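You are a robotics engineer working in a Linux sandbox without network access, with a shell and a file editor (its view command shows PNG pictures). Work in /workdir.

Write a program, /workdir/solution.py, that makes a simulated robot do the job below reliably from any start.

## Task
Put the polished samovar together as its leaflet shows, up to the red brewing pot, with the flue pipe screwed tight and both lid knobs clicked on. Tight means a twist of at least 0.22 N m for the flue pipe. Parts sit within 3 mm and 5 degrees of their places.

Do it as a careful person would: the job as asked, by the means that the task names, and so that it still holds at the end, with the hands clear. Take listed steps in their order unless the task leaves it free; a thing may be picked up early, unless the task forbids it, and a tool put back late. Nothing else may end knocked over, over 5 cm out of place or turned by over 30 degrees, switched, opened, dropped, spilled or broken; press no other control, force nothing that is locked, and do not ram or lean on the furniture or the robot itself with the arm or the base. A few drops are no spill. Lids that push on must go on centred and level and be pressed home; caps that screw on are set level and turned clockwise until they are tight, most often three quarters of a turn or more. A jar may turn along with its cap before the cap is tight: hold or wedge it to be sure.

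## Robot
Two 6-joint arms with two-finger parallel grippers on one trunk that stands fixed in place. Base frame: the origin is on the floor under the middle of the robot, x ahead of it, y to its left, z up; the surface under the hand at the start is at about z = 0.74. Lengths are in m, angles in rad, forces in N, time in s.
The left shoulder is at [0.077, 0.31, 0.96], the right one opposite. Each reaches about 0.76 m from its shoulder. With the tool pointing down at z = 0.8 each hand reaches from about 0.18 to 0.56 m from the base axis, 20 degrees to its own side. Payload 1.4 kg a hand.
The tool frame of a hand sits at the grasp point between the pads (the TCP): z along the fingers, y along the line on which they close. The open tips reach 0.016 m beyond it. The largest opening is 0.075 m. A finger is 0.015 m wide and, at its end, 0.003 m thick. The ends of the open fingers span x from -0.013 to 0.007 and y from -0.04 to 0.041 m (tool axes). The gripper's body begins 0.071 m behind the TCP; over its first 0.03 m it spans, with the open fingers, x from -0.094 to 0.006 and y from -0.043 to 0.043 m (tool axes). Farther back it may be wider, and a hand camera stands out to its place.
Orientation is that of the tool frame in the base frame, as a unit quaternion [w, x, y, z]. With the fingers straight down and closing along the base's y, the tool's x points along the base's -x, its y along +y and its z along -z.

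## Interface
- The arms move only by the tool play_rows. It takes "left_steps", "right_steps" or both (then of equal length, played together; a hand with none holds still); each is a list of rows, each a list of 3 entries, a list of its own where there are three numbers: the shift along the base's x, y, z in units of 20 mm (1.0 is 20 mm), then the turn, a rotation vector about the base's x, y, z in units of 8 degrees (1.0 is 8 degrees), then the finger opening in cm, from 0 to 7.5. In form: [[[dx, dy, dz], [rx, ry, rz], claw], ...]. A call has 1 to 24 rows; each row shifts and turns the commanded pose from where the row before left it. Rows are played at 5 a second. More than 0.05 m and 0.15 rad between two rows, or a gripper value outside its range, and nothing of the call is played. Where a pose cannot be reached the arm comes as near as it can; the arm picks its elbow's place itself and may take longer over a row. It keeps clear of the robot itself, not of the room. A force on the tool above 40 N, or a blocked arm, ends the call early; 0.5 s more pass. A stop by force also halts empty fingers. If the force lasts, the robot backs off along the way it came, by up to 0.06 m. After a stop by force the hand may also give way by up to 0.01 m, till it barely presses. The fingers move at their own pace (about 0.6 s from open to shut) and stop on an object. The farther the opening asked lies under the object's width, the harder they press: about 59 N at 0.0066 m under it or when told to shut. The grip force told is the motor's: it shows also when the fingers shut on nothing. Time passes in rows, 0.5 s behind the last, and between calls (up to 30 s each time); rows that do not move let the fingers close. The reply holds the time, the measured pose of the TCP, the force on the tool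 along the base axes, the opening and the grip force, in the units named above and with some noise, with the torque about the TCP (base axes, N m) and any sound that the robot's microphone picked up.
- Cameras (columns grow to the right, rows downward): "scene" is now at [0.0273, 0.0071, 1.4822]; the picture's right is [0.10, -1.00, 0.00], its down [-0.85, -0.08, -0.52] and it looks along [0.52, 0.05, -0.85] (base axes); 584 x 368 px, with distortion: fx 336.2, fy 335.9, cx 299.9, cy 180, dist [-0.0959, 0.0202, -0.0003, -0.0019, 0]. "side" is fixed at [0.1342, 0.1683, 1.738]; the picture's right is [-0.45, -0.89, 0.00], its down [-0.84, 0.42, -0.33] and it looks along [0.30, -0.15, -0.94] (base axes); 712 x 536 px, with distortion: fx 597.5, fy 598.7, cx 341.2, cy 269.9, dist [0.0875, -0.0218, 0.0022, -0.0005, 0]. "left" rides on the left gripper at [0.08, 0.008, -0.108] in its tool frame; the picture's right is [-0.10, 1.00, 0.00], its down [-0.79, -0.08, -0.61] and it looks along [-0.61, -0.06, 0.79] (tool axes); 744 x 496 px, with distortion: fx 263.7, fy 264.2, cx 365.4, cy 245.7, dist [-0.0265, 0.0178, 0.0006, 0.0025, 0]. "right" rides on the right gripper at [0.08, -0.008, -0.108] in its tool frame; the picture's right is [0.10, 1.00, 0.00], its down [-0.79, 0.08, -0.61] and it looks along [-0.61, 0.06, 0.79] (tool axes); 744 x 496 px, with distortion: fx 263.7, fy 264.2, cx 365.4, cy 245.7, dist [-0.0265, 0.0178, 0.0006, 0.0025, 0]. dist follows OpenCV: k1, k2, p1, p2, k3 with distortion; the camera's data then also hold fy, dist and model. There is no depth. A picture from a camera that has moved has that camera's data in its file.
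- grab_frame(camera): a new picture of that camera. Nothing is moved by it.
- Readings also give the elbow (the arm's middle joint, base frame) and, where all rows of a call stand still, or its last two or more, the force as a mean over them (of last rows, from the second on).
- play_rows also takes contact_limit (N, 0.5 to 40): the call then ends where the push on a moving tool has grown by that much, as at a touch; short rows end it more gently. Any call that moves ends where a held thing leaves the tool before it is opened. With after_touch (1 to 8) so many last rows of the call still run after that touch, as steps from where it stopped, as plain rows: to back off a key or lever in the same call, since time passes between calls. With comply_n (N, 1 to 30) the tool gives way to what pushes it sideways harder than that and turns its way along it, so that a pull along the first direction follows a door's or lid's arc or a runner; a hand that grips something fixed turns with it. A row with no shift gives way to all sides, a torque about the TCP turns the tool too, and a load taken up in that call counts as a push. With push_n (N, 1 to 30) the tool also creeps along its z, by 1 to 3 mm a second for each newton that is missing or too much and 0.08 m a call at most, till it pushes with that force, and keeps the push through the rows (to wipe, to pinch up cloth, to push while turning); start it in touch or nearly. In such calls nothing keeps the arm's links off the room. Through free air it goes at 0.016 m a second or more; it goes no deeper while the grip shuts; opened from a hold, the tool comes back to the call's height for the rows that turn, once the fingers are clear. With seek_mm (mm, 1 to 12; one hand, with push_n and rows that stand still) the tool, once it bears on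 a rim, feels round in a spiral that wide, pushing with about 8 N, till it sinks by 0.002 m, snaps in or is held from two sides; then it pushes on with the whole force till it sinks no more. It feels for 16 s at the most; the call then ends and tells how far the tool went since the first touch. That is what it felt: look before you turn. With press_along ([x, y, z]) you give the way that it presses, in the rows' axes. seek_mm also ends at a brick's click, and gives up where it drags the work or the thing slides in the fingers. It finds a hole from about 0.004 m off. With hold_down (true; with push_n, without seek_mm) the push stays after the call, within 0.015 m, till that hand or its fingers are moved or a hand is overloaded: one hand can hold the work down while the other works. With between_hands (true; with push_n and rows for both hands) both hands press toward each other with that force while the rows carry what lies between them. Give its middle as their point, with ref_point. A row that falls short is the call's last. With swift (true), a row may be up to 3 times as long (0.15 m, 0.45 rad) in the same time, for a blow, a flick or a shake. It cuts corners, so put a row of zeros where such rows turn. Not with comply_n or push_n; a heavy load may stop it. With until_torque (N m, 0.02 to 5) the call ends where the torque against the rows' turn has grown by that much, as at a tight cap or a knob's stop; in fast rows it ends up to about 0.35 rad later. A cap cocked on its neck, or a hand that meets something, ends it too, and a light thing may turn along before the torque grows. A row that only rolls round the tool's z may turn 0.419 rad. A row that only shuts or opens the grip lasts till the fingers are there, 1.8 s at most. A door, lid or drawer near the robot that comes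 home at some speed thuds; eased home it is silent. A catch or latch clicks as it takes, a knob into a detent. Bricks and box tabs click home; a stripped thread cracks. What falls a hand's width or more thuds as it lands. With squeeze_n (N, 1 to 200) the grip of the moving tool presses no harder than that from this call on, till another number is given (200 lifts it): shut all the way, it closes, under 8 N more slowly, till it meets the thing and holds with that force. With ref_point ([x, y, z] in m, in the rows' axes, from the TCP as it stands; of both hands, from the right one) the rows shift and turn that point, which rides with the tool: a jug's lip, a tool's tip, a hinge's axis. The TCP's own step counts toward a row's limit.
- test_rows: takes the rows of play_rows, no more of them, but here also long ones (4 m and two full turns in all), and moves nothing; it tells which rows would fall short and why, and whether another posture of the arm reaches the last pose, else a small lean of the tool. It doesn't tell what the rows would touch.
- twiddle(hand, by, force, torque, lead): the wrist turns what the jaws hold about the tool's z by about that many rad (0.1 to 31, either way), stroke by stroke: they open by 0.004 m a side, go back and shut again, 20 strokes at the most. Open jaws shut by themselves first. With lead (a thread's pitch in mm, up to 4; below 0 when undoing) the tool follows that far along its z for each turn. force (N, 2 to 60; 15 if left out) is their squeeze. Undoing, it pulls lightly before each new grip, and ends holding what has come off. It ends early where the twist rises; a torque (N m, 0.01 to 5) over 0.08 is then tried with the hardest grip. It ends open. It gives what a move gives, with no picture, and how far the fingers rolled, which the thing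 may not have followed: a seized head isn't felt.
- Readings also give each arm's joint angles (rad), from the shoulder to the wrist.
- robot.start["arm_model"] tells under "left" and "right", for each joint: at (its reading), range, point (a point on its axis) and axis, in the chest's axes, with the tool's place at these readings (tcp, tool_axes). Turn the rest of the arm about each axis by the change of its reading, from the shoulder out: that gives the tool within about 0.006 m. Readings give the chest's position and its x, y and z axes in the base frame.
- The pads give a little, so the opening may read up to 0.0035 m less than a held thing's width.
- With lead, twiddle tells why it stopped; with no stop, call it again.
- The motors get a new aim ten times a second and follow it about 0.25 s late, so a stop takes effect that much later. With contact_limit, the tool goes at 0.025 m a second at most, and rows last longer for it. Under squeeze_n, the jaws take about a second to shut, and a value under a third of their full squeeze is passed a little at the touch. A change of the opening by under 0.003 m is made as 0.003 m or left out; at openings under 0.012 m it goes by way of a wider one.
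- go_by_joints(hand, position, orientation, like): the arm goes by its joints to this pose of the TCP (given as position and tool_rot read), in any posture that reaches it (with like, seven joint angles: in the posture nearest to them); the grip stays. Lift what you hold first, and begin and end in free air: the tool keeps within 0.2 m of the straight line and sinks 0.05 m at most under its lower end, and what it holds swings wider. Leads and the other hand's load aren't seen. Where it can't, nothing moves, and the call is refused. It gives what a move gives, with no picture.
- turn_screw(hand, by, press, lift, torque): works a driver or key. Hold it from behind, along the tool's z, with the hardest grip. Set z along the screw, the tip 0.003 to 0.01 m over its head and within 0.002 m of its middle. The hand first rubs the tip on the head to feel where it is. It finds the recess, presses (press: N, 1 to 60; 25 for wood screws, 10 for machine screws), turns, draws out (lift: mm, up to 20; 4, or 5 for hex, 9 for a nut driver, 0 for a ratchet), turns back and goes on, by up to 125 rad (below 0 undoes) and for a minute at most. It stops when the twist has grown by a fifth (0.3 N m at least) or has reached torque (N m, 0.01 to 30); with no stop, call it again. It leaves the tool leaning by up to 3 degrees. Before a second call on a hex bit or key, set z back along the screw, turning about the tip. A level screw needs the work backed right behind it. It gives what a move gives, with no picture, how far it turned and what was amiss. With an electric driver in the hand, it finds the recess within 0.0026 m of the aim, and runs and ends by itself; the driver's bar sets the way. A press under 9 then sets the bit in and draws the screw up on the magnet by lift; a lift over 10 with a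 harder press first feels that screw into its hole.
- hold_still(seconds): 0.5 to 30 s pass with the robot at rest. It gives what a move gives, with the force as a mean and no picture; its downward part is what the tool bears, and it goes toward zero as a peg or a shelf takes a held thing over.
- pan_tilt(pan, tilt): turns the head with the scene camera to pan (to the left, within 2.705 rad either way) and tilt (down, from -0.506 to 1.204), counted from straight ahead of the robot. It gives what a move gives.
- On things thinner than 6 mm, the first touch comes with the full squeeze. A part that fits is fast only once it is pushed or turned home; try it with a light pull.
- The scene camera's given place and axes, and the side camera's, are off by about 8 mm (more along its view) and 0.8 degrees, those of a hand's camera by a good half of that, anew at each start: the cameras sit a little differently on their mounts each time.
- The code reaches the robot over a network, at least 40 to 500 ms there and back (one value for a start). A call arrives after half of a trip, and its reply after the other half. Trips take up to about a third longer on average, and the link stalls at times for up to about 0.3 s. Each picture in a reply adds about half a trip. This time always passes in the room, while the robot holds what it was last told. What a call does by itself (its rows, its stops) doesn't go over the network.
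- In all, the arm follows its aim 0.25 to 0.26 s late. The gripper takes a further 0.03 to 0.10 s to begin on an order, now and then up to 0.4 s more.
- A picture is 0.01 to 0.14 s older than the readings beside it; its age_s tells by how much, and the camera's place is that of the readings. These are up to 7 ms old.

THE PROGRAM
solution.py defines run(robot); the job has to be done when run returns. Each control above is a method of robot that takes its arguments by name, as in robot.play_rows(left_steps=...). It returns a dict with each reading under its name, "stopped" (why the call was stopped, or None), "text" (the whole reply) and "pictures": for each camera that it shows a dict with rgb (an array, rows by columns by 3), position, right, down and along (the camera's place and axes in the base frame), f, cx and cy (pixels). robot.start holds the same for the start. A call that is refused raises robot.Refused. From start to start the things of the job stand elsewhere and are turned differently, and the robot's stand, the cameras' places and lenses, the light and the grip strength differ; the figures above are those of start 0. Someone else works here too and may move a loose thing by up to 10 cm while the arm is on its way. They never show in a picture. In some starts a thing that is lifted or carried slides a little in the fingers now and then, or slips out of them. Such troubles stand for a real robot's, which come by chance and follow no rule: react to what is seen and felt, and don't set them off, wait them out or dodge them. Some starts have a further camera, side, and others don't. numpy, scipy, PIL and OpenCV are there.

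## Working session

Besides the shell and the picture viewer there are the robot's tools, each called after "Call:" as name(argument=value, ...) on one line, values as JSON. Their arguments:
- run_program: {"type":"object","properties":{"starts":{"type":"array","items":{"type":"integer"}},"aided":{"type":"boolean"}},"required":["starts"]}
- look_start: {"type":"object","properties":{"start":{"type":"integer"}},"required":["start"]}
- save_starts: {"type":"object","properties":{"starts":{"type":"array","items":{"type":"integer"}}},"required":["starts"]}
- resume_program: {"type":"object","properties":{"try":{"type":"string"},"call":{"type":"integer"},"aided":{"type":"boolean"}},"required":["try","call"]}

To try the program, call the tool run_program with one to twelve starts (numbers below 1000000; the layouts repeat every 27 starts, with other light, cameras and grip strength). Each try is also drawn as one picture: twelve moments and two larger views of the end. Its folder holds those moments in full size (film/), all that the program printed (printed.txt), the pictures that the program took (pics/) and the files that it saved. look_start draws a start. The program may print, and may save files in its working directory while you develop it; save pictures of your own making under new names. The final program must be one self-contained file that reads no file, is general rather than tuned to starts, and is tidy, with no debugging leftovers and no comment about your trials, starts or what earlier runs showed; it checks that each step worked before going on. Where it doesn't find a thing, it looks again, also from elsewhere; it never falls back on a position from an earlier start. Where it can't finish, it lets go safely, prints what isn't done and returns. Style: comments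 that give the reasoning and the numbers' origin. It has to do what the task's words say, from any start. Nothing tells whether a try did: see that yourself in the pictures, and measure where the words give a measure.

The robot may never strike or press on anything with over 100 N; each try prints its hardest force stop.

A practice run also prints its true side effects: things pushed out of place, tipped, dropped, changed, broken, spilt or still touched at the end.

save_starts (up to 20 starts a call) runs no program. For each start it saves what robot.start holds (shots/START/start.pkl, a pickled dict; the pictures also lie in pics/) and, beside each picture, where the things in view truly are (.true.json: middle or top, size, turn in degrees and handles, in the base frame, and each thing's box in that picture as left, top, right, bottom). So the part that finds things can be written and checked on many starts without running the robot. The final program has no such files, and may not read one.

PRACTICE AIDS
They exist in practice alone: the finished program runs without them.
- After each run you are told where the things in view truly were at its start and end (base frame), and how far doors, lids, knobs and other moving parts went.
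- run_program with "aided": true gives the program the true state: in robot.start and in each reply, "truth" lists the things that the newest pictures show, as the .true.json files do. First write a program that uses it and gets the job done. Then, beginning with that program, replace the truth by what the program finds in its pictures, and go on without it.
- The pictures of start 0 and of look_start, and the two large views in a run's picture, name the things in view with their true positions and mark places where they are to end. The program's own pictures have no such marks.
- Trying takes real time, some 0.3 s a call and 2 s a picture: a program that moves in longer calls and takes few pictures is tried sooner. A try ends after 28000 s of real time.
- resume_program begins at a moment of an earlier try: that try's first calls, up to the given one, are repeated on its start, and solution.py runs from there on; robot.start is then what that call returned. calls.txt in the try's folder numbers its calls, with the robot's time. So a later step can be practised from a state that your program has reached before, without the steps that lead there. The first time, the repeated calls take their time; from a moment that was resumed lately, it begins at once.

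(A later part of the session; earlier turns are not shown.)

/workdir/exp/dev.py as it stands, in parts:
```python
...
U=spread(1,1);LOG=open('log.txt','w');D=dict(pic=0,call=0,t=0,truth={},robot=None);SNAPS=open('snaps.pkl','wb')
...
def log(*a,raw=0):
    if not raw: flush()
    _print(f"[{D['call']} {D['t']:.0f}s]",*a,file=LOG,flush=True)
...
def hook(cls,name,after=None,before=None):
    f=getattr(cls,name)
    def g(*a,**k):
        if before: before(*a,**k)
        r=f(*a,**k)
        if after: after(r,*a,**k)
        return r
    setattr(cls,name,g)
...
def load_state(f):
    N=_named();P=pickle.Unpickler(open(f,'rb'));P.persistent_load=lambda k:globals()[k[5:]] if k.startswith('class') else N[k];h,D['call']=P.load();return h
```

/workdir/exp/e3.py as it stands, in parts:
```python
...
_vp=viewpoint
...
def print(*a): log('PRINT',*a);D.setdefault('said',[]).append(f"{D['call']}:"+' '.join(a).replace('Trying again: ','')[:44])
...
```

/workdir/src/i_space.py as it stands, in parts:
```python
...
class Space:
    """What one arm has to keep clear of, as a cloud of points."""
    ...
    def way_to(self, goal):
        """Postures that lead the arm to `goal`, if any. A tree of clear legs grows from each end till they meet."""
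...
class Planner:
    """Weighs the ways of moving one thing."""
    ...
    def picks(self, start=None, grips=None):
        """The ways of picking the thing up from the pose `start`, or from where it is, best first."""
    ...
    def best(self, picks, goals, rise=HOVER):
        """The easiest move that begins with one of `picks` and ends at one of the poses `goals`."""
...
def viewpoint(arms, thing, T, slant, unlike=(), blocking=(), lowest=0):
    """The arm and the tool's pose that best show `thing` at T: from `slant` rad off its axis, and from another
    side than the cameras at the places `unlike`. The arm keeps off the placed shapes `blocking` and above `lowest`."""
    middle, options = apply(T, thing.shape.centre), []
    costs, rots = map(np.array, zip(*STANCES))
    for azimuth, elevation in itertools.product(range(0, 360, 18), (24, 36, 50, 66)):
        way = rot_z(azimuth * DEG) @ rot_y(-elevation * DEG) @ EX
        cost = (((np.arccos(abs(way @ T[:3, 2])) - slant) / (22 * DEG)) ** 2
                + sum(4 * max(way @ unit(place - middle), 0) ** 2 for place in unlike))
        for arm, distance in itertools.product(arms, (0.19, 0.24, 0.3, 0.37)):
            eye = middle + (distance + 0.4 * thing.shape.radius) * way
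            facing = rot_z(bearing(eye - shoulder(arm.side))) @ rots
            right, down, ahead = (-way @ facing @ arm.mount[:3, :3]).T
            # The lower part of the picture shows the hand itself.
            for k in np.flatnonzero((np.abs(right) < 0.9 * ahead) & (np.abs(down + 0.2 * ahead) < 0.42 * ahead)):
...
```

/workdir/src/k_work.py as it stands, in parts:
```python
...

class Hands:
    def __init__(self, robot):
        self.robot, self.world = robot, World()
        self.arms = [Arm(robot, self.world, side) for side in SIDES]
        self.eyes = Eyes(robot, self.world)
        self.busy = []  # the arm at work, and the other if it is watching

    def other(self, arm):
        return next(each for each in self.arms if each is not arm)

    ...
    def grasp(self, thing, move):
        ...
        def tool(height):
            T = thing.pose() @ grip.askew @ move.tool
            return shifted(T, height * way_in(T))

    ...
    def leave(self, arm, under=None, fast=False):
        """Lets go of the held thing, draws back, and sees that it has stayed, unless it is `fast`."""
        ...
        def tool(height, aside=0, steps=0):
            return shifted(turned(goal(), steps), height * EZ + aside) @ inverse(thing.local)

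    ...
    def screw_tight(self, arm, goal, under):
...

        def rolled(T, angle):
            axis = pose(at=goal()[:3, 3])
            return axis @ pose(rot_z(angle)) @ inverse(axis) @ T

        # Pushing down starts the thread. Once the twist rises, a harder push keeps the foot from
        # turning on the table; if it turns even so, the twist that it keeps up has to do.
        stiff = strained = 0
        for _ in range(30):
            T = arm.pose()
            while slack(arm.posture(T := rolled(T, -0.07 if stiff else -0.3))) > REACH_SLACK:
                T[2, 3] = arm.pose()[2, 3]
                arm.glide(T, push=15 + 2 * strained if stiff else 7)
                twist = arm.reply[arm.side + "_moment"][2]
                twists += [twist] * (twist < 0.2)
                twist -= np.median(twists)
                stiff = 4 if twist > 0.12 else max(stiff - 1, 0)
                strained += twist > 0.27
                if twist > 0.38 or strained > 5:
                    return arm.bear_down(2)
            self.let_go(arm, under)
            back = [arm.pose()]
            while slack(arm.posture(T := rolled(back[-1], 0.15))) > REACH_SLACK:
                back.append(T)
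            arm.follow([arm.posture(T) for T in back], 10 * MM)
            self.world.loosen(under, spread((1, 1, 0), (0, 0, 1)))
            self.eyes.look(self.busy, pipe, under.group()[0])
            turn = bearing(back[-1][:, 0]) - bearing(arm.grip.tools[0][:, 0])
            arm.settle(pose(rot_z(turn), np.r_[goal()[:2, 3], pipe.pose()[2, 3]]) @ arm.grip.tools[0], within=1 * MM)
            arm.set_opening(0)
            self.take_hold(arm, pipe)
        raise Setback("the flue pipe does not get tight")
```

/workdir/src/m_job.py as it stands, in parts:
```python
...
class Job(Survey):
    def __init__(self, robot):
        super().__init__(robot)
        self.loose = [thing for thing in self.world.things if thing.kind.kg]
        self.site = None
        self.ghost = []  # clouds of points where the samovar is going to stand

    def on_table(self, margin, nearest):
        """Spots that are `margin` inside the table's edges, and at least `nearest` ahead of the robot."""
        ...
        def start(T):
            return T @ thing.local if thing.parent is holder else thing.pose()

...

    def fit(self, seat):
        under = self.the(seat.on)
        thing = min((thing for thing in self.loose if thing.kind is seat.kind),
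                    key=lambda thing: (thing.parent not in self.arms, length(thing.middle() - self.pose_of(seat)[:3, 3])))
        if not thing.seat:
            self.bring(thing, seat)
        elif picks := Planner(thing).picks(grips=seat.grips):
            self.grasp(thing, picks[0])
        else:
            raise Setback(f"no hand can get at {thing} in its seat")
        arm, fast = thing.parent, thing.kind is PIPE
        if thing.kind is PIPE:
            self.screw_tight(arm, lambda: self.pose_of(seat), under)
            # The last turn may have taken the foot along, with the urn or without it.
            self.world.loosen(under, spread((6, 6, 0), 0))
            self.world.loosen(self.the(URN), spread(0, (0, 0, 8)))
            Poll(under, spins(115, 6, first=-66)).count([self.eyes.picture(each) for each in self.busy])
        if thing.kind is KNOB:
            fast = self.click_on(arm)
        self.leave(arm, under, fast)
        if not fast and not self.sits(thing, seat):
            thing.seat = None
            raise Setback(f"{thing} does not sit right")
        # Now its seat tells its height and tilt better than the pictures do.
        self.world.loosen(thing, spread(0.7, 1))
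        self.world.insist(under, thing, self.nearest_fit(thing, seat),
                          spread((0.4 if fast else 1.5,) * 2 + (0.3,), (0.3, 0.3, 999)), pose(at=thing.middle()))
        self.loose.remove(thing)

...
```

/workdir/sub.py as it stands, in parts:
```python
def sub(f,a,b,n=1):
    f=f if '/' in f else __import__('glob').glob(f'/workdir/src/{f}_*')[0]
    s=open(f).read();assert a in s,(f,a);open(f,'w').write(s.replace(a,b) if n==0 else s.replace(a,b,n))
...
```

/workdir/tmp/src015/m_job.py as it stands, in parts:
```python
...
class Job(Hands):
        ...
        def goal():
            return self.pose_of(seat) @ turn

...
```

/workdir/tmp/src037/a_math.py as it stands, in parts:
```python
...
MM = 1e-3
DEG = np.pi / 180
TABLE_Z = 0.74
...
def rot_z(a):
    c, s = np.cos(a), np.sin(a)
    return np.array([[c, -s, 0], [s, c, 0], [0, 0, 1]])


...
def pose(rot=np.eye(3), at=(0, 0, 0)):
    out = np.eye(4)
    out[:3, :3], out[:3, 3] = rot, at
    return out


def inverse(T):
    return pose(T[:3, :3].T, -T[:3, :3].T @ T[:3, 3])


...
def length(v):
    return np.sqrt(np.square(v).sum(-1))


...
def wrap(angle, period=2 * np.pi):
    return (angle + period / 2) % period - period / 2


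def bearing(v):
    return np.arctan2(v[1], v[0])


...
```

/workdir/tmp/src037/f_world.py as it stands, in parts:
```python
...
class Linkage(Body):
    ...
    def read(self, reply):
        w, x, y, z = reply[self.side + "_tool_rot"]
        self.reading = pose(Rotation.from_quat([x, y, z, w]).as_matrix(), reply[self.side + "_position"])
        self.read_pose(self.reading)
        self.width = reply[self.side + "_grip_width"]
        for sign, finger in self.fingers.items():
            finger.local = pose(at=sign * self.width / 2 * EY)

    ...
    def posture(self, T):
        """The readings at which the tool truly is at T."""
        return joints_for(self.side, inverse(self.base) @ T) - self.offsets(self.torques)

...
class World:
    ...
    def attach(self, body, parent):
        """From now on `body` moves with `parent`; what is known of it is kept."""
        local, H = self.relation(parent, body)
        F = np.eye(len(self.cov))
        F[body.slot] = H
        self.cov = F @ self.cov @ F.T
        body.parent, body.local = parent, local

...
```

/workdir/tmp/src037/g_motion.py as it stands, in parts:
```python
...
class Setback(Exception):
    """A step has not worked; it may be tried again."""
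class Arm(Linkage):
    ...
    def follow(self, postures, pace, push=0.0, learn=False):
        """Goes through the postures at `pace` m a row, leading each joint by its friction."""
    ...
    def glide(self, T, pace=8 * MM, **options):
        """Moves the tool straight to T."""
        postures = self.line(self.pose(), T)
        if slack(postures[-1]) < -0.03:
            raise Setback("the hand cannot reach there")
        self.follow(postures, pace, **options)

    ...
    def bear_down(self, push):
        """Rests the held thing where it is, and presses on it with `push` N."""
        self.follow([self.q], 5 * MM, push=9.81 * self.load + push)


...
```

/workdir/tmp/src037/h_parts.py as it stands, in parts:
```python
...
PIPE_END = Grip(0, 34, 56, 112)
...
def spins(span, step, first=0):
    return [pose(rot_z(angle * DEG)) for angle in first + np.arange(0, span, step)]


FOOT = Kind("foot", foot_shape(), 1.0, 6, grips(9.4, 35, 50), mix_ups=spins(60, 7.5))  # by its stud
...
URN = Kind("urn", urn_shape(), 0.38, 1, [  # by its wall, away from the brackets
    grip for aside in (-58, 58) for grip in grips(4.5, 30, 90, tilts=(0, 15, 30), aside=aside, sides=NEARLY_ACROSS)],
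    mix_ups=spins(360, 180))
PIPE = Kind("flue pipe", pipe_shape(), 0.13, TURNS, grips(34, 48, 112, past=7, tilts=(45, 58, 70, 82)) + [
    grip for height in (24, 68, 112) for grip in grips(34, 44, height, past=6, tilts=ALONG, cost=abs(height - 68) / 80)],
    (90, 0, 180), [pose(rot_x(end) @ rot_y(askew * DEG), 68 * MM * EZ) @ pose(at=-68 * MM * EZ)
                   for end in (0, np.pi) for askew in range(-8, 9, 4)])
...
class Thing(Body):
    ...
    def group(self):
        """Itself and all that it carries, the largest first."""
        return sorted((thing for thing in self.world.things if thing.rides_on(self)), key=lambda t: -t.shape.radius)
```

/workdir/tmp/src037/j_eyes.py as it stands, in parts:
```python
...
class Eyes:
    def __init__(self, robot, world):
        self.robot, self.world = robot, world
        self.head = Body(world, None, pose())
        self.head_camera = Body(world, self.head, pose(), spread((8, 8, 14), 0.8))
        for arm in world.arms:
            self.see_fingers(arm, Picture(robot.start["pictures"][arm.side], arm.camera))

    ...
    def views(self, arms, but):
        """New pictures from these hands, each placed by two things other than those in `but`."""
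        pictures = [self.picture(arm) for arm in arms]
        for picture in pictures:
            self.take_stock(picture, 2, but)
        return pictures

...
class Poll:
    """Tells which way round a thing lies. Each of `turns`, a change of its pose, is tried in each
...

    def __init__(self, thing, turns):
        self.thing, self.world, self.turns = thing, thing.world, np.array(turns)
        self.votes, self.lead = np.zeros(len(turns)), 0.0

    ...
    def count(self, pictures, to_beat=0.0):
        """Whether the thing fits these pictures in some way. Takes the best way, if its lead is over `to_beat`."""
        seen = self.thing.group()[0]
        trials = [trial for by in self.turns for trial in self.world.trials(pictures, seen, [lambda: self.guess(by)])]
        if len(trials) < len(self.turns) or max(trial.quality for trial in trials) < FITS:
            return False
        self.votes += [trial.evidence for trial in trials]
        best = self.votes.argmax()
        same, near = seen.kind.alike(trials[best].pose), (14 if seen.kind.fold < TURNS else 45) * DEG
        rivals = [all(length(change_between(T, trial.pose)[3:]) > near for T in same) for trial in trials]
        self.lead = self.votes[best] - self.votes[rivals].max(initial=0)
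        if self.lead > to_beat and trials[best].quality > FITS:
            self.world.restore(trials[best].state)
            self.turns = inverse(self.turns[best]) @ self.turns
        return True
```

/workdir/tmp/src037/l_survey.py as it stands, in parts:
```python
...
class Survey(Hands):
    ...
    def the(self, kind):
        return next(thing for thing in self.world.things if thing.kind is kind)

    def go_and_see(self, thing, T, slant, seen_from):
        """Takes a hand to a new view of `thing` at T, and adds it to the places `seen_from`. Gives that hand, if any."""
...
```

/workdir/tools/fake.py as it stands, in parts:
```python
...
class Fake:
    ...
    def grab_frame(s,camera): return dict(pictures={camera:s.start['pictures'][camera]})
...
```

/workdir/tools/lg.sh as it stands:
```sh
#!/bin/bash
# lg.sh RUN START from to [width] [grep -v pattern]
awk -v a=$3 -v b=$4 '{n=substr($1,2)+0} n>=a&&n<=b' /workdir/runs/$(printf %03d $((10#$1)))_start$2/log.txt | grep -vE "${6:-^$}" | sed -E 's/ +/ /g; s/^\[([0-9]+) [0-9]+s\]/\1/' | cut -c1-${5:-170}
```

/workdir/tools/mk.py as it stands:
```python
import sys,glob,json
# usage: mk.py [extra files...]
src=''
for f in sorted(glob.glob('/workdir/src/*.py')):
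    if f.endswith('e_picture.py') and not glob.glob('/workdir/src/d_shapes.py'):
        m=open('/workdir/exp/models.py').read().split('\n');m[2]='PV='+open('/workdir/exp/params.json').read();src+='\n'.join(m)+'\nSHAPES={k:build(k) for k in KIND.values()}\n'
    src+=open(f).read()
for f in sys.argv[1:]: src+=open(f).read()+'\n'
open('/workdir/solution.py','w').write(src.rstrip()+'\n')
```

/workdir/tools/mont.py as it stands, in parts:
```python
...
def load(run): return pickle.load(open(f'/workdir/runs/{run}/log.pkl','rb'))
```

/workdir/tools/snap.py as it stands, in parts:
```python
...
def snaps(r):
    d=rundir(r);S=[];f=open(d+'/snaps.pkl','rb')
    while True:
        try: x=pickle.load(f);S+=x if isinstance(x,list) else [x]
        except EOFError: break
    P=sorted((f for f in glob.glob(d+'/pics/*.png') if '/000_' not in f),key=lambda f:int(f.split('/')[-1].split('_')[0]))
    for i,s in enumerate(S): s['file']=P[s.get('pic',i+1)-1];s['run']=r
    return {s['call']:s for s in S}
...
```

```bash
cd /workdir && python - <<'EOF'
from sub import *
E='/workdir/src/j_eyes.py'
sub(E,'''    def __init__(self, thing, turns):
        self.thing, self.world, self.turns = thing, thing.world, np.array(turns)
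''','''    def __init__(self, thing, turns, seen=None):
        self.thing, self.world, self.turns = thing, thing.world, np.array(turns)
        self.seen = seen or thing.group()[0]
''')
sub(E,'''        seen = self.thing.group()[0]
        trials = [trial''','''        seen = self.seen
        trials = [trial''')
sub('i','''    for azimuth, elevation in itertools.product(range(0, 360, 18), (24, 36, 50, 66)):
''','''    elevations = (24, 36, 50, 66) if slant < 80 * DEG else (6, 12, 18, 24)
    for azimuth, elevation in itertools.product(range(0, 360, 18), elevations):
''')
sub('k','''class Hands:
''','''def rolled(T, axis, angle):
    """The pose T, turned about the upright through the pose `axis`."""
    pivot = pose(at=axis[:3, 3])
    return pivot @ pose(rot_z(angle)) @ inverse(pivot) @ T


class Hands:
''')
sub('k','''
        def rolled(T, angle):
            axis = pose(at=goal()[:3, 3])
            return axis @ pose(rot_z(angle)) @ inverse(axis) @ T

''','''
''')
sub('k','T := rolled(T, -0.07 if stiff else -0.3)','T := rolled(T, goal(), -0.07 if stiff else -0.3)')
sub('k','T := rolled(back[-1], 0.15)','T := rolled(back[-1], goal(), 0.15)')
sub('k','''        raise Setback("the flue pipe does not get tight")
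''','''        raise Setback("the flue pipe does not get tight")

    def slacken(self, arm):
        """Turns the pipe back by 40 degrees; it grips the urn only over its last 15. The push keeps the foot still."""
        T, axis = arm.pose(), arm.held.pose()
        for push in (24, 24, 24, 16, 10, 7, 7):
            T = rolled(T, axis, 0.1)
            T[2, 3] = arm.pose()[2, 3]
            arm.glide(T, push=push)
        arm.bear_down(2)
''')
sub('m','''        self.ghost = []  # clouds of points where the samovar is going to stand
''','''        self.ghost = []  # clouds of points where the samovar is going to stand
        self.urn_checks = 0
''')
sub('m','''    def fit(self, seat):
''','''    def urn_askew(self):
        """By how much the urn is turned away from the foot's pads. These show only from low down."""
        foot, urn, seen_from = self.the(FOOT), self.the(URN), []
        poll = Poll(foot, spins(60, 5), seen=foot)
        for _ in range(3):
            if poll.lead < 5 and (arm := self.go_and_see(foot, foot.pose(), 90 * DEG, seen_from)):
                pictures = self.eyes.views([arm], but=[])
                self.world.attach(urn, None)  # so that the foot turns without it in the trials
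                poll.count(pictures, to_beat=2.5)
                self.world.attach(urn, foot)
        return wrap(bearing(urn.pose()[:, 0]) - bearing(foot.pose()[:, 0]), np.pi / 3)

    def square_urn(self):
        """The pipe may jolt the urn round as it comes to bear on it. Then the pipe is slackened and the urn turned back."""
        foot, urn, pipe = map(self.the, (FOOT, URN, PIPE))
        self.urn_checks += 1
        if self.urn_checks > 3 or abs(askew := self.urn_askew()) < 3.7 * DEG:
            return
        planner = Planner(urn)
        move = planner.best(planner.picks(), [rolled(urn.pose(), urn.pose(), -askew)])
        if not move or not (picks := Planner(pipe).picks(grips=[PIPE_END])):
            return print("No hand can turn the urn back in line with the foot's pads.")
        self.grasp(pipe, picks[0])
        self.slacken(picks[0].arm)
        self.leave(picks[0].arm, foot, fast=True)
        self.grasp(urn, move)
        arc = [rolled(move.arm.pose(), urn.pose(), angle) for angle in np.linspace(0, -askew, 6)[1:]]
        move.arm.follow([move.arm.posture(T) for T in arc], 2 * MM)
        self.leave(move.arm, foot)
        raise Setback("the urn had turned on the foot")

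    def fit(self, seat):
''')
sub('m','''            raise Setback(f"{thing} does not sit right")
''','''            raise Setback(f"{thing} does not sit right")
        if thing.kind is PIPE:
            self.square_urn()
''')
EOF
cat > exp/e10.py <<'EOF'
# experiment: seat the urn askew on purpose, and stop after the pipe
LAST=3
_pose_of=Job.pose_of
def pose_of(h,seat):
    T=_pose_of(h,seat)
    if seat.kind is URN:
        k=int(abs(D['robot'].start['left_position'][0])*1e4+abs(D['robot'].start['right_position'][1])*1e4)%6
        T=T@pose(rot_z([-26,7,-12,18,-6,28][k]*DEG))
    return T
Job.pose_of=pose_of
def verdict(robot):
    robot.grab_frame(camera='scene');return yaws_now()
EOF
cat >> exp/e3.py <<'EOF'
def yaws_now():
    u={t['name']:t for t in D['truth']}
    return 'urn-foot %.0f pipe %.0f'%(wrap(u['samovar urn']['yaw']-u['samovar foot']['yaw'],60),u['flue pipe']['yaw']-u['samovar foot']['yaw']) if 'samovar urn' in u and 'samovar foot' in u and 'flue pipe' in u else '?'
hook(Job,'urn_askew',lambda r,h:(log('ASKEW %.1f true'%(r/DEG),yaws_now()),D.setdefault('said',[]).append('askew %.1f/%s'%(r/DEG,yaws_now().split()[1:2]))))
hook(Hands,'slacken',lambda r,h,a:log('SLACKENED'))
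EOF
python tools/mk.py exp/dev.py exp/e3.py && export OMP_NUM_THREADS=1 && python - <<'EOF'
exec(open('tools/st.py').read())
fs=sorted(glob.glob('/workdir/runs/0[34]*/state_4handle.pkl'))[-60::2]
for f in fs:
    h=load_state(f);foot=h.the(FOOT);seen=[];out=f.split('/')[-2]
    for a in h.arms: a.__dict__.setdefault('balked',[])
    for k in range(2):
        t0=time.process_time();arm,tool=_vp(h.arms,foot,foot.pose(),90*DEG,seen,lowest=TABLE_Z+.05)
        if not arm: out+=' NONE';continue
        eye=(tool@arm.mount)[:3,3];seen.append(eye);v=eye-foot.pose()[:3,3]
        out+=' | %s d%.2f h%.3f el%.0f way %s cpu%.1f'%(arm.side[0],length(v[:2]),v[2],np.arctan2(v[2],length(v[:2])-.05)/DEG,bool(Space(arm).way_to(arm.posture(tool))),time.process_time()-t0)
    pl=Planner(h.the(URN));m=pl.best(pl.picks(),[rolled(h.the(URN).pose(),h.the(URN).pose(),.4)])
    print(out,'turn cost %.1f'%m.cost)
EOF
```

```text
030_start60 | r d0.24 h0.149 el38 way True cpu0.4 | l d0.25 h0.123 el31 way True cpu0.2 turn cost 0.6
030_start63 | r d0.31 h0.142 el28 way True cpu0.2 | r d0.31 h0.142 el28 way True cpu0.2 turn cost 0.6
030_start65 | r d0.24 h0.149 el38 way True cpu0.2 | r d0.24 h0.149 el38 way True cpu0.2 turn cost 0.6
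030_start67 | r d0.25 h0.123 el31 way True cpu0.4 | r d0.25 h0.123 el31 way True cpu0.5 turn cost 0.6
030_start69 | r d0.30 h0.174 el35 way True cpu0.2 | r d0.30 h0.174 el35 way True cpu0.2 turn cost 0.7
031_start62 | r d0.31 h0.142 el28 way True cpu0.2 | l d0.25 h0.123 el31 way True cpu0.2 turn cost 0.6
031_start71 | r d0.25 h0.123 el31 way True cpu0.7 | l d0.25 h0.123 el31 way True cpu0.2 turn cost 0.6
031_start74 | r d0.31 h0.142 el28 way True cpu0.4 | l d0.25 h0.123 el31 way True cpu0.2 turn cost 0.7
031_start77 | r d0.25 h0.123 el31 way True cpu0.2 | r d0.25 h0.123 el31 way True cpu0.2 turn cost 0.6
031_start79 | r d0.30 h0.174 el35 way True cpu0.3 | l d0.20 h0.129 el41 way True cpu0.2 turn cost 0.7
032_start75 | r d0.31 h0.142 el28 way True cpu0.2 | l d0.25 h0.123 el31 way True cpu0.2 turn cost 0.5
032_start82 | r d0.31 h0.142 el28 way True cpu0.2 | l d0.25 h0.123 el31 way True cpu0.2 turn cost 0.6
032_start84 | r d0.26 h0.096 el24 way True cpu0.2 | r d0.26 h0.096 el24 way True cpu0.2 turn cost 0.7
032_start86 | r d0.30 h0.174 el35 way True cpu0.2 | l d0.20 h0.129 el41 way True cpu0.2 turn cost 0.7
032_start88 | r d0.30 h0.174 el35 way True cpu0.3 | r d0.30 h0.174 el35 way True cpu0.3 turn cost 0.6
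032_start90 | r d0.31 h0.142 el28 way True cpu0.2 | r d0.31 h0.142 el28 way True cpu0.2 turn cost 0.6
033_start100 | r d0.30 h0.174 el35 way True cpu0.2 | l d0.24 h0.149 el38 way True cpu0.2 turn cost 0.7
033_start102 | r d0.31 h0.142 el28 way True cpu0.2 | l d0.25 h0.123 el31 way True cpu0.2 turn cost 0.6
033_start104 | r d0.24 h0.149 el38 way True cpu0.3 | l d0.25 h0.123 el31 way True cpu0.5 turn cost 0.6
033_start94 | r d0.31 h0.142 el28 way True cpu0.3 | l d0.25 h0.123 el31 way True cpu0.2 turn cost 0.6
033_start96 | r d0.24 h0.149 el38 way True cpu0.2 | r d0.24 h0.149 el38 way True cpu0.2 turn cost 0.6
033_start98 | r d0.25 h0.123 el31 way True cpu0.3 | l d0.25 h0.123 el31 way True cpu0.2 turn cost 0.7
034_start105 | r d0.25 h0.123 el31 way True cpu0.2 | r d0.25 h0.123 el31 way True cpu0.2 turn cost 0.7
034_start107 | r d0.30 h0.174 el35 way True cpu0.1 | r d0.30 h0.174 el35 way True cpu0.1 turn cost 0.7
034_start109 | r d0.31 h0.142 el28 way True cpu0.3 | l d0.25 h0.123 el31 way True cpu0.2 turn cost 0.6
034_start111 | r d0.27 h0.068 el18 way True cpu0.2 | r d0.27 h0.068 el18 way True cpu0.2 turn cost 0.6
034_start113 | r d0.30 h0.174 el35 way True cpu0.3 | r d0.30 h0.174 el35 way True cpu0.3 turn cost 0.6
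034_start115 | r d0.24 h0.149 el38 way True cpu0.2 | r d0.24 h0.149 el38 way True cpu0.2 turn cost 0.7
048_start131 | r d0.25 h0.123 el31 way True cpu0.2 | r d0.25 h0.123 el31 way True cpu0.2 turn cost 0.6
048_start138 | r d0.27 h0.068 el18 way True cpu0.2 | r d0.27 h0.068 el18 way True cpu0.2 turn cost 0.6
```

```bash
cd /workdir && python tools/mk.py exp/dev.py exp/e3.py exp/e10.py
```

```text
(no output)
```

Call:
run_program(starts=[4,6,9,13,19,22], aided=true)

```text
start 4: the program ran to its end; ended at 922 s after 636 calls; force stops 0; side effects: none; picture: runs/049_start4/film.png
truly, at the start (base frame, m): samovar foot middle [0.453, -0.009, 0.776], turned -92.0 degrees; vent ring middle [0.312, -0.005, 0.752], turned 21.0 degrees; samovar urn middle [0.45, 0.284, 0.796], turned -156.0 degrees; tap key middle [0.555, 0.013, 0.767], turned -128.0 degrees; samovar handle middle [0.565, -0.223, 0.757], turned -93.0 degrees; samovar handle middle [0.562, -0.283, 0.757], turned -93.0 degrees; samovar lid middle [0.427, -0.156, 0.753], turned -80.0 degrees; samovar crown middle [0.295, -0.094, 0.754], turned 77.0 degrees; red brewing pot middle [0.268, -0.258, 0.769], turned 138.0 degrees; brewing pot lid middle [0.477, -0.323, 0.754], turned -145.0 degrees; flue pipe middle [0.442, 0.105, 0.757], turned 3.0 degrees; lid knob middle [0.281, 0.181, 0.749], turned -43.0 degrees; lid knob middle [0.606, -0.053, 0.749], turned -31.0 degrees; polishing holder middle [0.565, -0.222, 0.753], turned -93.0 degrees
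truly, at the end (base frame, m): samovar foot middle [0.322, 0.005, 0.776], turned -104.0 degrees; vent ring middle [0.321, 0.005, 0.782], turned 23.0 degrees; samovar urn middle [0.298, -0.014, 0.843], turned -50.0 degrees; tap key middle [0.555, 0.013, 0.767], turned -128.0 degrees; samovar handle middle [0.565, -0.223, 0.757], turned -93.0 degrees; samovar handle middle [0.562, -0.283, 0.757], turned -93.0 degrees; samovar lid middle [0.427, -0.156, 0.753], turned -80.0 degrees; samovar crown middle [0.378, -0.386, 0.754], turned 46.0 degrees; red brewing pot middle [0.268, -0.258, 0.769], turned 138.0 degrees; brewing pot lid middle [0.477, -0.323, 0.754], turned -145.0 degrees; flue pipe middle [0.322, 0.005, 0.866], turned -33.0 degrees; lid knob middle [0.281, 0.181, 0.749], turned -43.0 degrees; lid knob middle [0.606, -0.053, 0.749], turned -31.0 degrees; large gear middle [0.315, 0.605, 0.764], turned -90.0 degrees; gear cover middle [0.425, 0.57, 0.754], turned -90.0 degrees
urn-foot -6 pipe 71 cpu 63 ["askew -13.3/['-13']", '454:the urn had turned on the foot', "askew -5.9/['-6']", '534:the urn had turned on the foot', "askew -6.5/['-6']", '608:the urn had turned on the foot']

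start 6: the program ran to its end; ended at 938 s after 517 calls; force stops 1, the hardest at 40 N; side effects: none; picture: runs/049_start6/film.png
truly, at the start (base frame, m): samovar foot middle [0.448, 0.219, 0.776], turned 81.0 degrees; vent ring middle [0.587, 0.187, 0.752], turned -126.0 degrees; samovar urn middle [0.439, 0.539, 0.796], turned -174.0 degrees; tap key middle [0.563, -0.18, 0.767], turned -175.0 degrees; samovar handle middle [0.59, -0.017, 0.757], turned -91.0 degrees; samovar handle middle [0.589, -0.077, 0.757], turned -91.0 degrees; samovar lid middle [0.467, 0.064, 0.753], turned -92.0 degrees; samovar crown middle [0.346, -0.002, 0.754], turned 85.0 degrees; red brewing pot middle [0.442, -0.123, 0.769], turned -120.0 degrees; brewing pot lid middle [0.694, -0.109, 0.754], turned -134.0 degrees; flue pipe middle [0.611, 0.367, 0.757], turned -140.0 degrees; lid knob middle [0.374, 0.099, 0.749], turned -141.0 degrees; lid knob middle [0.437, 0.325, 0.749], turned 109.0 degrees; large gear middle [0.365, 0.805, 0.764], turned -90.0 degrees; gear cover middle [0.475, 0.77, 0.754], turned -90.0 degrees
truly, at the end (base frame, m): samovar foot middle [0.343, 0.111, 0.776], turned 21.0 degrees; vent ring middle [0.344, 0.11, 0.782], turned 175.0 degrees; samovar urn middle [0.326, 0.087, 0.843], turned -39.0 degrees; tap key middle [0.563, -0.18, 0.767], turned -175.0 degrees; samovar handle middle [0.59, -0.017, 0.757], turned -91.0 degrees; samovar handle middle [0.589, -0.077, 0.757], turned -91.0 degrees; samovar lid middle [0.341, 0.378, 0.753], turned -59.0 degrees; samovar crown middle [0.436, 0.229, 0.754], turned 142.0 degrees; red brewing pot middle [0.442, -0.123, 0.769], turned -120.0 degrees; brewing pot lid middle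 [0.694, -0.109, 0.754], turned -134.0 degrees; flue pipe middle [0.343, 0.111, 0.866], turned -141.0 degrees; lid knob middle [0.323, -0.112, 0.749], turned -171.0 degrees; lid knob middle [0.437, 0.325, 0.749], turned 109.0 degrees; large gear middle [0.365, 0.805, 0.764], turned -90.0 degrees
urn-foot 0 pipe -162 cpu 54 ['89:stopped in row 7 (left hand): the force on t', "askew 18.5/['18']", '485:the urn had turned on the foot', "askew -0.3/['0']"]

start 9: the program ran to its end; ended at 782 s after 542 calls; force stops 0; side effects: none; picture: runs/049_start9/film.png
truly, at the start (base frame, m): samovar foot middle [0.474, 0.072, 0.776], turned -106.0 degrees; vent ring middle [0.334, 0.075, 0.752], turned 43.0 degrees; samovar urn middle [0.461, 0.378, 0.796], turned 165.0 degrees; tap key middle [0.602, -0.265, 0.767], turned -17.0 degrees; samovar handle middle [0.65, -0.122, 0.757], turned -70.0 degrees; samovar handle middle [0.671, -0.178, 0.757], turned -70.0 degrees; samovar lid middle [0.482, -0.094, 0.753], turned -77.0 degrees; samovar crown middle [0.338, -0.078, 0.754], turned 152.0 degrees; red brewing pot middle [0.388, -0.282, 0.769], turned -107.0 degrees; brewing pot lid middle [0.495, -0.33, 0.754], turned 50.0 degrees; flue pipe middle [0.633, 0.113, 0.757], turned 48.0 degrees; lid knob middle [0.375, -0.168, 0.749], turned -143.0 degrees; lid knob middle [0.486, 0.207, 0.749], turned -22.0 degrees; polishing holder middle [0.65, -0.121, 0.753], turned -70.0 degrees
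truly, at the end (base frame, m): samovar foot middle [0.343, 0.027, 0.776], turned -103.0 degrees; vent ring middle [0.343, 0.027, 0.782], turned 43.0 degrees; samovar urn middle [0.323, 0.005, 0.843], turned -43.0 degrees; tap key middle [0.602, -0.265, 0.767], turned -17.0 degrees; samovar handle middle [0.65, -0.122, 0.757], turned -70.0 degrees; samovar handle middle [0.671, -0.178, 0.757], turned -70.0 degrees; samovar lid middle [0.482, -0.094, 0.753], turned -77.0 degrees; samovar crown middle [0.372, 0.217, 0.754], turned -178.0 degrees; red brewing pot middle [0.388, -0.282, 0.769], turned -107.0 degrees; brewing pot lid middle [0.495, -0.33, 0.754], turned 50.0 degrees; flue pipe middle [0.343, 0.027, 0.866], turned -92.0 degrees; lid knob middle [0.375, -0.168, 0.749], turned -143.0 degrees; lid knob middle [0.486, 0.207, 0.749], turned -22.0 degrees; large gear middle [0.365, 0.655, 0.764], turned -90.0 degrees; gear cover middle [0.475, 0.62, 0.754], turned -90.0 degrees
urn-foot 0 pipe 11 cpu 57 ['185:the left arm finds no way', "askew 7.7/['8']", '501:the urn had turned on the foot', "askew 0.5/['0']"]

start 13: the program ran to its end; ended at 867 s after 574 calls; force stops 0; side effects: none; picture: runs/049_start13/film.png
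truly, at the start (base frame, m): samovar foot middle [0.455, 0.041, 0.776], turned -31.0 degrees; vent ring middle [0.334, 0.179, 0.752], turned -144.0 degrees; samovar urn middle [0.524, 0.298, 0.796], turned -60.0 degrees; tap key middle [0.656, -0.108, 0.767], turned 102.0 degrees; samovar handle middle [0.577, -0.226, 0.757], turned -86.0 degrees; samovar handle middle [0.581, -0.286, 0.757], turned -86.0 degrees; samovar lid middle [0.413, -0.167, 0.753], turned -103.0 degrees; samovar crown middle [0.364, -0.35, 0.754], turned -13.0 degrees; red brewing pot middle [0.589, -0.382, 0.769], turned -7.0 degrees; brewing pot lid middle [0.62, -0.048, 0.754], turned -85.0 degrees; flue pipe middle [0.619, 0.063, 0.757], turned -19.0 degrees; lid knob middle [0.309, -0.206, 0.749], turned 11.0 degrees; lid knob middle [0.34, 0.07, 0.749], turned 147.0 degrees; polishing holder middle [0.576, -0.225, 0.753], turned -86.0 degrees
truly, at the end (base frame, m): samovar foot middle [0.347, 0.032, 0.776], turned -35.0 degrees; vent ring middle [0.347, 0.032, 0.782], turned -146.0 degrees; samovar urn middle [0.329, 0.008, 0.843], turned -36.0 degrees; tap key middle [0.656, -0.108, 0.767], turned 102.0 degrees; samovar handle middle [0.577, -0.226, 0.757], turned -86.0 degrees; samovar handle middle [0.581, -0.286, 0.757], turned -86.0 degrees; samovar lid middle [0.413, -0.167, 0.753], turned -103.0 degrees; samovar crown middle [0.364, -0.35, 0.754], turned -13.0 degrees; red brewing pot middle [0.589, -0.382, 0.769], turned -7.0 degrees; brewing pot lid middle [0.62, -0.048, 0.754], turned -85.0 degrees; flue pipe middle [0.347, 0.032, 0.866], turned -42.0 degrees; lid knob middle [0.309, -0.206, 0.749], turned 11.0 degrees; lid knob middle [0.385, 0.3, 0.749], turned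 173.0 degrees; large gear middle [0.365, 0.605, 0.764], turned -90.0 degrees; gear cover middle [0.475, 0.57, 0.754], turned -90.0 degrees
urn-foot -1 pipe -7 cpu 60 ["askew -13.3/['-13']", '453:the urn had turned on the foot', "askew -3.8/['-4']", '533:the urn had turned on the foot', "askew -1.0/['-1']"]

start 19: the program ran to its end; ended at 921 s after 550 calls; force stops 0; side effects: none; picture: runs/049_start19/film.png
truly, at the start (base frame, m): samovar foot middle [0.497, 0.113, 0.776], turned -86.0 degrees; vent ring middle [0.336, 0.121, 0.752], turned -171.0 degrees; samovar urn middle [0.501, 0.344, 0.796], turned 5.0 degrees; tap key middle [0.598, 0.011, 0.767], turned -88.0 degrees; samovar handle middle [0.629, -0.119, 0.757], turned -93.0 degrees; samovar handle middle [0.626, -0.178, 0.757], turned -93.0 degrees; samovar lid middle [0.495, -0.073, 0.753], turned -92.0 degrees; samovar crown middle [0.341, -0.076, 0.754], turned 130.0 degrees; red brewing pot middle [0.372, -0.206, 0.769], turned 83.0 degrees; brewing pot lid middle [0.489, -0.247, 0.754], turned -83.0 degrees; flue pipe middle [0.614, 0.125, 0.757], turned 94.0 degrees; lid knob middle [0.371, 0.043, 0.749], turned 177.0 degrees; lid knob middle [0.664, 0.054, 0.749], turned 59.0 degrees; polishing holder middle [0.629, -0.118, 0.753], turned -93.0 degrees
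truly, at the end (base frame, m): samovar foot middle [0.349, 0.03, 0.776], turned -99.0 degrees; vent ring middle [0.348, 0.03, 0.782], turned -177.0 degrees; samovar urn middle [0.328, 0.01, 0.843], turned -43.0 degrees; tap key middle [0.598, 0.011, 0.767], turned -88.0 degrees; samovar handle middle [0.629, -0.119, 0.757], turned -93.0 degrees; samovar handle middle [0.626, -0.178, 0.757], turned -93.0 degrees; samovar lid middle [0.495, -0.073, 0.753], turned -92.0 degrees; samovar crown middle [0.335, 0.482, 0.754], turned -140.0 degrees; red brewing pot middle [0.372, -0.206, 0.769], turned 83.0 degrees; brewing pot lid middle [0.489, -0.247, 0.754], turned -83.0 degrees; flue pipe middle [0.349, 0.03, 0.866], turned 148.0 degrees; lid knob middle [0.38, 0.21, 0.749], turned -152.0 degrees; lid knob middle [0.664, 0.054, 0.749], turned 59.0 degrees; large gear middle [0.365, 0.705, 0.764], turned -90.0 degrees; gear cover middle [0.475, 0.67, 0.754], turned -90.0 degrees
urn-foot -4 pipe 247 cpu 58 ["askew -26.0/['-26']", '501:the urn had turned on the foot', "askew -2.9/['-4']"]

start 22: the program ran to its end; ended at 1228 s after 635 calls; force stops 0; side effects: none; picture: runs/049_start22/film.png
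truly, at the start (base frame, m): samovar foot middle [0.507, 0.097, 0.776], turned 45.0 degrees; vent ring middle [0.281, 0.335, 0.752], turned -84.0 degrees; samovar urn middle [0.429, 0.312, 0.796], turned -93.0 degrees; tap key middle [0.467, -0.289, 0.767], turned -164.0 degrees; samovar handle middle [0.554, -0.117, 0.757], turned -88.0 degrees; samovar handle middle [0.556, -0.177, 0.757], turned -88.0 degrees; samovar lid middle [0.44, -0.065, 0.753], turned -90.0 degrees; samovar crown middle [0.279, -0.087, 0.754], turned 179.0 degrees; red brewing pot middle [0.293, -0.199, 0.769], turned 28.0 degrees; brewing pot lid middle [0.303, -0.005, 0.754], turned 161.0 degrees; flue pipe middle [0.586, 0.274, 0.757], turned -89.0 degrees; lid knob middle [0.343, 0.181, 0.749], turned 102.0 degrees; lid knob middle [0.33, 0.09, 0.749], turned 6.0 degrees; polishing holder middle [0.554, -0.116, 0.753], turned -88.0 degrees
truly, at the end (base frame, m): samovar foot middle [0.35, 0.039, 0.776], turned 57.0 degrees; vent ring middle [0.35, 0.04, 0.782], turned -102.0 degrees; samovar urn middle [0.345, 0.013, 0.843], turned -11.0 degrees; tap key middle [0.467, -0.289, 0.767], turned -164.0 degrees; samovar handle middle [0.554, -0.117, 0.757], turned -88.0 degrees; samovar handle middle [0.556, -0.177, 0.757], turned -88.0 degrees; samovar lid middle [0.394, -0.122, 0.753], turned -89.0 degrees; samovar crown middle [0.279, -0.087, 0.754], turned 179.0 degrees; red brewing pot middle [0.293, -0.199, 0.769], turned 28.0 degrees; brewing pot lid middle [0.351, 0.449, 0.754], turned -109.0 degrees; flue pipe middle [0.35, 0.039, 0.866], turned -14.0 degrees; lid knob middle [0.343, 0.181, 0.749], turned 102.0 degrees; lid knob middle [0.387, -0.275, 0.749], turned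 -54.0 degrees; large gear middle [0.315, 0.705, 0.764], turned -90.0 degrees; gear cover middle [0.425, 0.67, 0.754], turned -90.0 degrees
urn-foot -8 pipe -71 cpu 69 ['26:the lid is not where it was seen', "askew -6.9/['-6']", '467:the urn had turned on the foot', "askew -8.6/['-9']", '537:the urn had turned on the foot', "askew -8.3/['-8']"]
```

```bash
cd /workdir && export OMP_NUM_THREADS=1 && cat > tools/y2.py <<'EOF'
"""y2.py RUN START from: true yaws at each picture"""
import pickle,numpy as np,sys,glob
d=glob.glob(f'/workdir/runs/{int(sys.argv[1]):03d}_start{sys.argv[2]}')[0];f=open(d+'/snaps.pkl','rb');last=None
while 1:
    try: x=pickle.load(f)
    except EOFError: break
    if x['call']<int(sys.argv[3]): continue
    u={t['name']:t for t in x['truth']};F,R,U,P=(u[k] for k in('samovar foot','vent ring','samovar urn','flue pipe'))
    r=(F['yaw'],R['yaw'],U['yaw'],(P['yaw']-F['yaw'])%360,(U['yaw']-F['yaw']+30)%60-30,*[round(1e3*v) for v in F['centre'][:2]])
    if r!=last: print(x['call'],'foot %d ring %d urn %d pipe-foot %d | askew %d | at %d %d'%r)
    last=r
EOF
for s in 4 22 13; do echo == $s; python tools/y2.py 49 $s 390; done; sh tools/lg.sh 49 22 425 540 150 'look|way|VIEW|TEXT' | head -90
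```

```text
== 4
397 foot -101 ring 25 urn -54 pipe-foot 78 | askew -13 | at 335 14
439 foot -101 ring 25 urn -54 pipe-foot 115 | askew -13 | at 335 14
454 foot -97 ring 31 urn -42 pipe-foot 117 | askew -5 | at 332 16
477 foot -102 ring 25 urn -48 pipe-foot 70 | askew -6 | at 329 17
519 foot -89 ring 38 urn -35 pipe-foot 70 | askew -6 | at 329 16
534 foot -90 ring 37 urn -36 pipe-foot 70 | askew -6 | at 329 9
558 foot -95 ring 32 urn -41 pipe-foot 71 | askew -6 | at 326 9
563 foot -95 ring 32 urn -41 pipe-foot 70 | askew -6 | at 326 9
593 foot -95 ring 32 urn -41 pipe-foot 71 | askew -6 | at 326 9
608 foot -91 ring 36 urn -37 pipe-foot 70 | askew -6 | at 324 5
625 foot -104 ring 23 urn -50 pipe-foot 71 | askew -6 | at 322 5
== 22
391 foot 20 ring -138 urn -46 pipe-foot 133 | askew -6 | at 342 45
415 foot 15 ring -143 urn -51 pipe-foot 321 | askew -6 | at 342 43
451 foot 28 ring -131 urn -40 pipe-foot 289 | askew -8 | at 342 40
467 foot 35 ring -124 urn -34 pipe-foot 288 | askew -9 | at 344 40
487 foot 35 ring -125 urn -34 pipe-foot 288 | askew -9 | at 344 40
522 foot 48 ring -111 urn -20 pipe-foot 289 | askew -8 | at 344 38
537 foot 55 ring -104 urn -13 pipe-foot 289 | askew -8 | at 347 37
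555 foot 42 ring -117 urn -26 pipe-foot 289 | askew -8 | at 347 38
589 foot 55 ring -104 urn -14 pipe-foot 288 | askew -9 | at 348 36
606 foot 62 ring -98 urn -7 pipe-foot 288 | askew -9 | at 349 38
624 foot 57 ring -102 urn -11 pipe-foot 289 | askew -8 | at 350 39
== 13
395 foot -38 ring -153 urn -51 pipe-foot 357 | askew -13 | at 349 33
434 foot -38 ring -153 urn -51 pipe-foot 16 | askew -13 | at 349 33
453 foot -35 ring -146 urn -39 pipe-foot 18 | askew -4 | at 347 32
475 foot -35 ring -146 urn -39 pipe-foot 3 | askew -4 | at 347 32
483 foot -35 ring -146 urn -39 pipe-foot 358 | askew -4 | at 347 32
516 foot -35 ring -146 urn -39 pipe-foot 38 | askew -4 | at 347 32
533 foot -35 ring -146 urn -36 pipe-foot 40 | askew -1 | at 347 32
555 foot -35 ring -146 urn -36 pipe-foot 24 | askew -1 | at 347 32
562 foot -35 ring -146 urn -36 pipe-foot 353 | askew -1 | at 347 32
426 ASKEW -6.9 true urn-foot -6 pipe -39
431 glide l err [-0. 0.1 0.6] z 956.0 [3.8, -5.7, 2.4] L 
433 glide l err [ 0.5 -0.1 -0.4] z 925.0 [0.8, 0.1, 1.5] L 
438 opening 24.0 width 33.1 48.1
439 glide l err [-4. -0.7 -4. ] z 794.0 [-2.8, 2.6, 19.1] -0.36 
440 glide l err [-2.5 -1.7 -2.1] z 791.9 [-1.5, 1.0, 20.3] -0.18 
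441 glide l err [-2.5 -2.8 -2. ] z 789.9 [-2.5, 1.4, 20.3] -0.05 
442 glide l err [-1.8 -1.8 0.2] z 790.1 [-4.0, 1.6, 13.7] -0.27 
443 glide l err [-1.8 -1.5 0.6] z 790.8 [-5.4, 3.9, 6.6] -0.72 
444 glide l err [-0.5 -3.4 0.4] z 791.2 [-4.8, 3.6, 4.0] -0.58 
445 glide l err [ 0.5 -2.9 0. ] z 791.2 [-2.1, 1.1, 4.3] -0.61 
446 bear 2 z 792.3 [-3.1, 3.8, 0.1]
446 SLACKENED
449 opening 56.0 width 55.7 0.1
450 glide l err [ 0.4 -0.7 0.2] z 957.8 [-3.1, 3.7, -2.5] 
454 glide l err [-1. 0.7 -1.1] z 920.7 [-0.7, -0.5, 2.3] L 
455 glide l err [-0.5 1. -0.1] z 921.7 [-3.0, 2.2, -0.5] L 
457 glide l err [-0.3 -0.5 0.7] z 894.4 [0.8, -0.9, -0.2] L 
461 opening 0.0 width 4.6 49.8
465 opening 30.0 width 29.6 0.1
466 glide l err [-0. -0.6 1.8] z 934.5 [-2.5, 1.6, -2.3] 
467 PRINT Trying again: the urn had turned on the foot
469 opening 30.0 width 29.6 0.0
470 glide l err [-0.2 -0.2 -0.1] z 994.7 [-0.8, 0.4, -2.0] 
474 glide l err [-0.1 0.2 0.4] z 956.0 [3.7, -5.2, 2.3] L 
476 glide l err [-0.6 -0.4 -0.1] z 925.4 [-0.6, -1.1, 2.1] L 
481 opening 24.0 width 33.0 48.3
482 glide l err [-0.1 -1.2 -0.7] z 797.4 [0.7, -0.4, 4.6] 0.34 
483 glide l err [-2.5 -2.2 -1.8] z 795.6 [1.3, -1.8, 12.9] 0.16 
484 glide l err [-2.4 -1.7 -0.4] z 795.1 [-0.7, 0.3, 11.2] 0.42 
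485 glide l err [-2.6 -3. -0.3] z 794.8 [2.8, -4.3, 14.7] 0.82 
486 bear 2 z 796.5 [0.9, -0.3, 2.5]
490 opening 56.0 width 55.7 0.0
491 glide l err [-0. -1.1 0.6] z 963.3 [-0.9, 2.3, -1.5] 
496 ASKEW -8.6 true urn-foot -9 pipe -72
501 glide l err [1. 0.3 0.2] z 955.2 [4.0, -5.4, 1.2] L 
503 glide l err [-0.9 -0.7 -0.5] z 924.6 [-1.2, 2.7, 0.0] L 
504 glide l err [-0.1 -0.3 0.5] z 925.6 [-0.3, -0.5, -1.4] L 
509 opening 24.0 width 33.3 48.3
510 glide l err [-4.3 -0.7 -4.9] z 792.7 [-2.6, 3.9, 19.2] -0.34 
511 glide l err [-3.4 -1.2 -2.4] z 790.3 [-2.5, 1.9, 21.1] -0.06 
512 glide l err [-2.7 -2.1 -2. ] z 788.3 [-1.6, 1.6, 20.3] -0.04 
513 glide l err [-2.3 0.3 0.7] z 788.9 [-4.6, 4.5, 13.9] -0.69 
514 glide l err [-2.1 -2.3 0.7] z 789.6 [-1.9, -0.1, 7.7] -0.62 
515 glide l err [-0.7 -2.2 0.3] z 789.8 [-3.5, 2.3, 4.4] -0.7 
516 glide l err [-1.5 -3.2 -0.5] z 789.4 [-1.8, 1.2, 4.0] -0.59 
517 bear 2 z 790.6 [-2.4, 2.1, 0.3]
517 SLACKENED
520 opening 56.0 width 56.0 0.2
521 glide l err [ 0.6 -0.8 -0.6] z 958.6 [-1.3, 0.9, -1.2] 
525 glide l err [-0.7 -0.1 -2.5] z 919.4 [-2.0, 0.2, -0.8] L 
527 glide l err [-0. 0.3 0.8] z 894.6 [-0.3, 0.6, 0.3] L 
531 opening 0.0 width 4.0 49.4
535 opening 30.0 width 29.9 0.1
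536 glide l err [ 1.6 -1. 0.5] z 932.7 [0.5, 0.4, -1.8] 
537 PRINT Trying again: the urn had turned on the foot
539 opening 30.0 width 29.9 0.0
540 glide l err [ 0.2 -0.8 0.3] z 993.2 [-2.9, 2.5, -1.6] 
```

```bash
cd /workdir && sh tools/lg.sh 49 6 60 100 230
```

```text
62 look lr crow62 pot56 pot79 crow79 | knob q81 d0.4,0.2 [ 328.9 -110.2 760.6] t0.4 true [ 322. -112.] [760. 779.] t0 y-170.0
63 glide l err [-0.2 0.2 1. ] z 746.0 [-1.1, -0.6, 1.5] L 
65 look lr crow62 pot56 pot81 crow80 | knob q81 d0.0,0.1 [ 328.9 -109.7 746.1] t0.3 true [ 322. -111.] [746. 765.] t0 y-171.0
66 glide l err [ 0.3 -1.3 2.1] z 741.2 [-1.1, 0.5, 1.2] 
67 glide l err [ 0.6 -1.4 1.3] z 739.8 [-0.7, 0.7, 2.2] 
68 bear 3 z 740.0 [1.6, -2.8, 3.0]
70 opening 30.0 width 30.5 0.0
71 glide l err [-1. 0. -3.6] z 796.5 [1.4, -1.6, -3.0] 
73 look lr crow41 pot56 lid57 | crown q61 d0.0,0.0 [353.9 -0.4 740.1] t0.1 true [346. -2.] [740. 769.] t0 y85.0 pot77 crow79 | knob q82 d0.4,0.1 [ 330.1 -110.7 740. ] t0.0 true [ 323. -112.] [740. 759.] t0 y-171.0
73 MOVE foot left cost 0.0 tilt 0 w 9 from [456.5 221.7] to [350. 115. 740.]
73 way r 1 [-1.3 -0.1 1.8 1.2 -0. -0. ]
74 way l 2 [-0.2 0.8 1.3 1.1 -0. -0.3]
76 look l foot75 lid74 crow72 ring75 knob81
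77 glide l err [ 0.3 -0.4 0.8] z 834.3 [-2.0, 0.3, 0.4] L 
78 look l urn58 lid73 | foot q74 d0.2,0.0 [456.1 221.5 740.1] t0.1 true [448. 219.] [740. 812.] t0 y81.0
79 glide l err [ 1.4 0.1 -0.5] z 805.0 [-0.3, 0.1, 1.4] L 
80 glide l err [-0.9 0.4 -2.8] z 802.7 [5.6, -0.9, -1.4] L 
81 glide l err [-1.6 0.5 -1.2] z 804.3 [0.2, 0.5, -0.3] L 
82 glide l err [-0.5 0.5 -0.7] z 804.7 [-1.4, -0.2, -0.9] L 
87 opening 0.0 width 9.0 59.6
88 STOPPED stopped in row 7 (left hand): the force on the tool passed its limit at 40 N (the readings are from after the stop); the commanded pose is now the measured one
88 TEXT stops so far: 1, the hardest at 40 N
88 TEXT stopped in row 7 (left hand): the force on the tool passed its limit at 40 N (the readings are from after the stop); the commanded pose is now the measured one
89 PRINT Trying again: stopped in row 7 (left hand): the force on the tool passed its limit at 40 N (the readings are from after the stop); the commanded pose is now the measured one
91 glide l err [ 0.4 -0.4 -3. ] z 812.7 [-3.5, -0.1, -11.8] 
92 look s hold74 pot64 lid75 pipe67 crow70 key66 ring64 hand58 hand59 cap79 knob82 knob81
92 MOVE foot left cost 0.0 tilt 0 w 9 from [459.3 221. ] to [350. 115. 740.]
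92 way l 1 [-0.6 0.6 1.7 0.9 -0. 0.2]
93 VIEW foot right d 0.33 el 24 apart [85] cpu 0.2
93 way r 1 [ 0.8 -0.2 2.6 -0.3 0.2 -0.3]
96 look lr lid76 hold76 pot72 hold78 | foot q76 d15.9,0.7 [348.2 115. 745.3] t0.1 true [341. 113.] [745. 818.] t0 y25.0
97 glide l err [-1.2 -0.1 -0. ] z 745.0 [-2.0, 0.4, -9.9] L 
99 look lr lid72 hold77 pot74 hold78 | foot q76 d0.1,0.0 [348.6 115. 745.3] t0.1 true [341. 113.] [745. 818.] t0 y25.0
100 glide l err [ 2.6 -1.2 3. ] z 741.5 [-0.1, 0.2, -8.6] 
```

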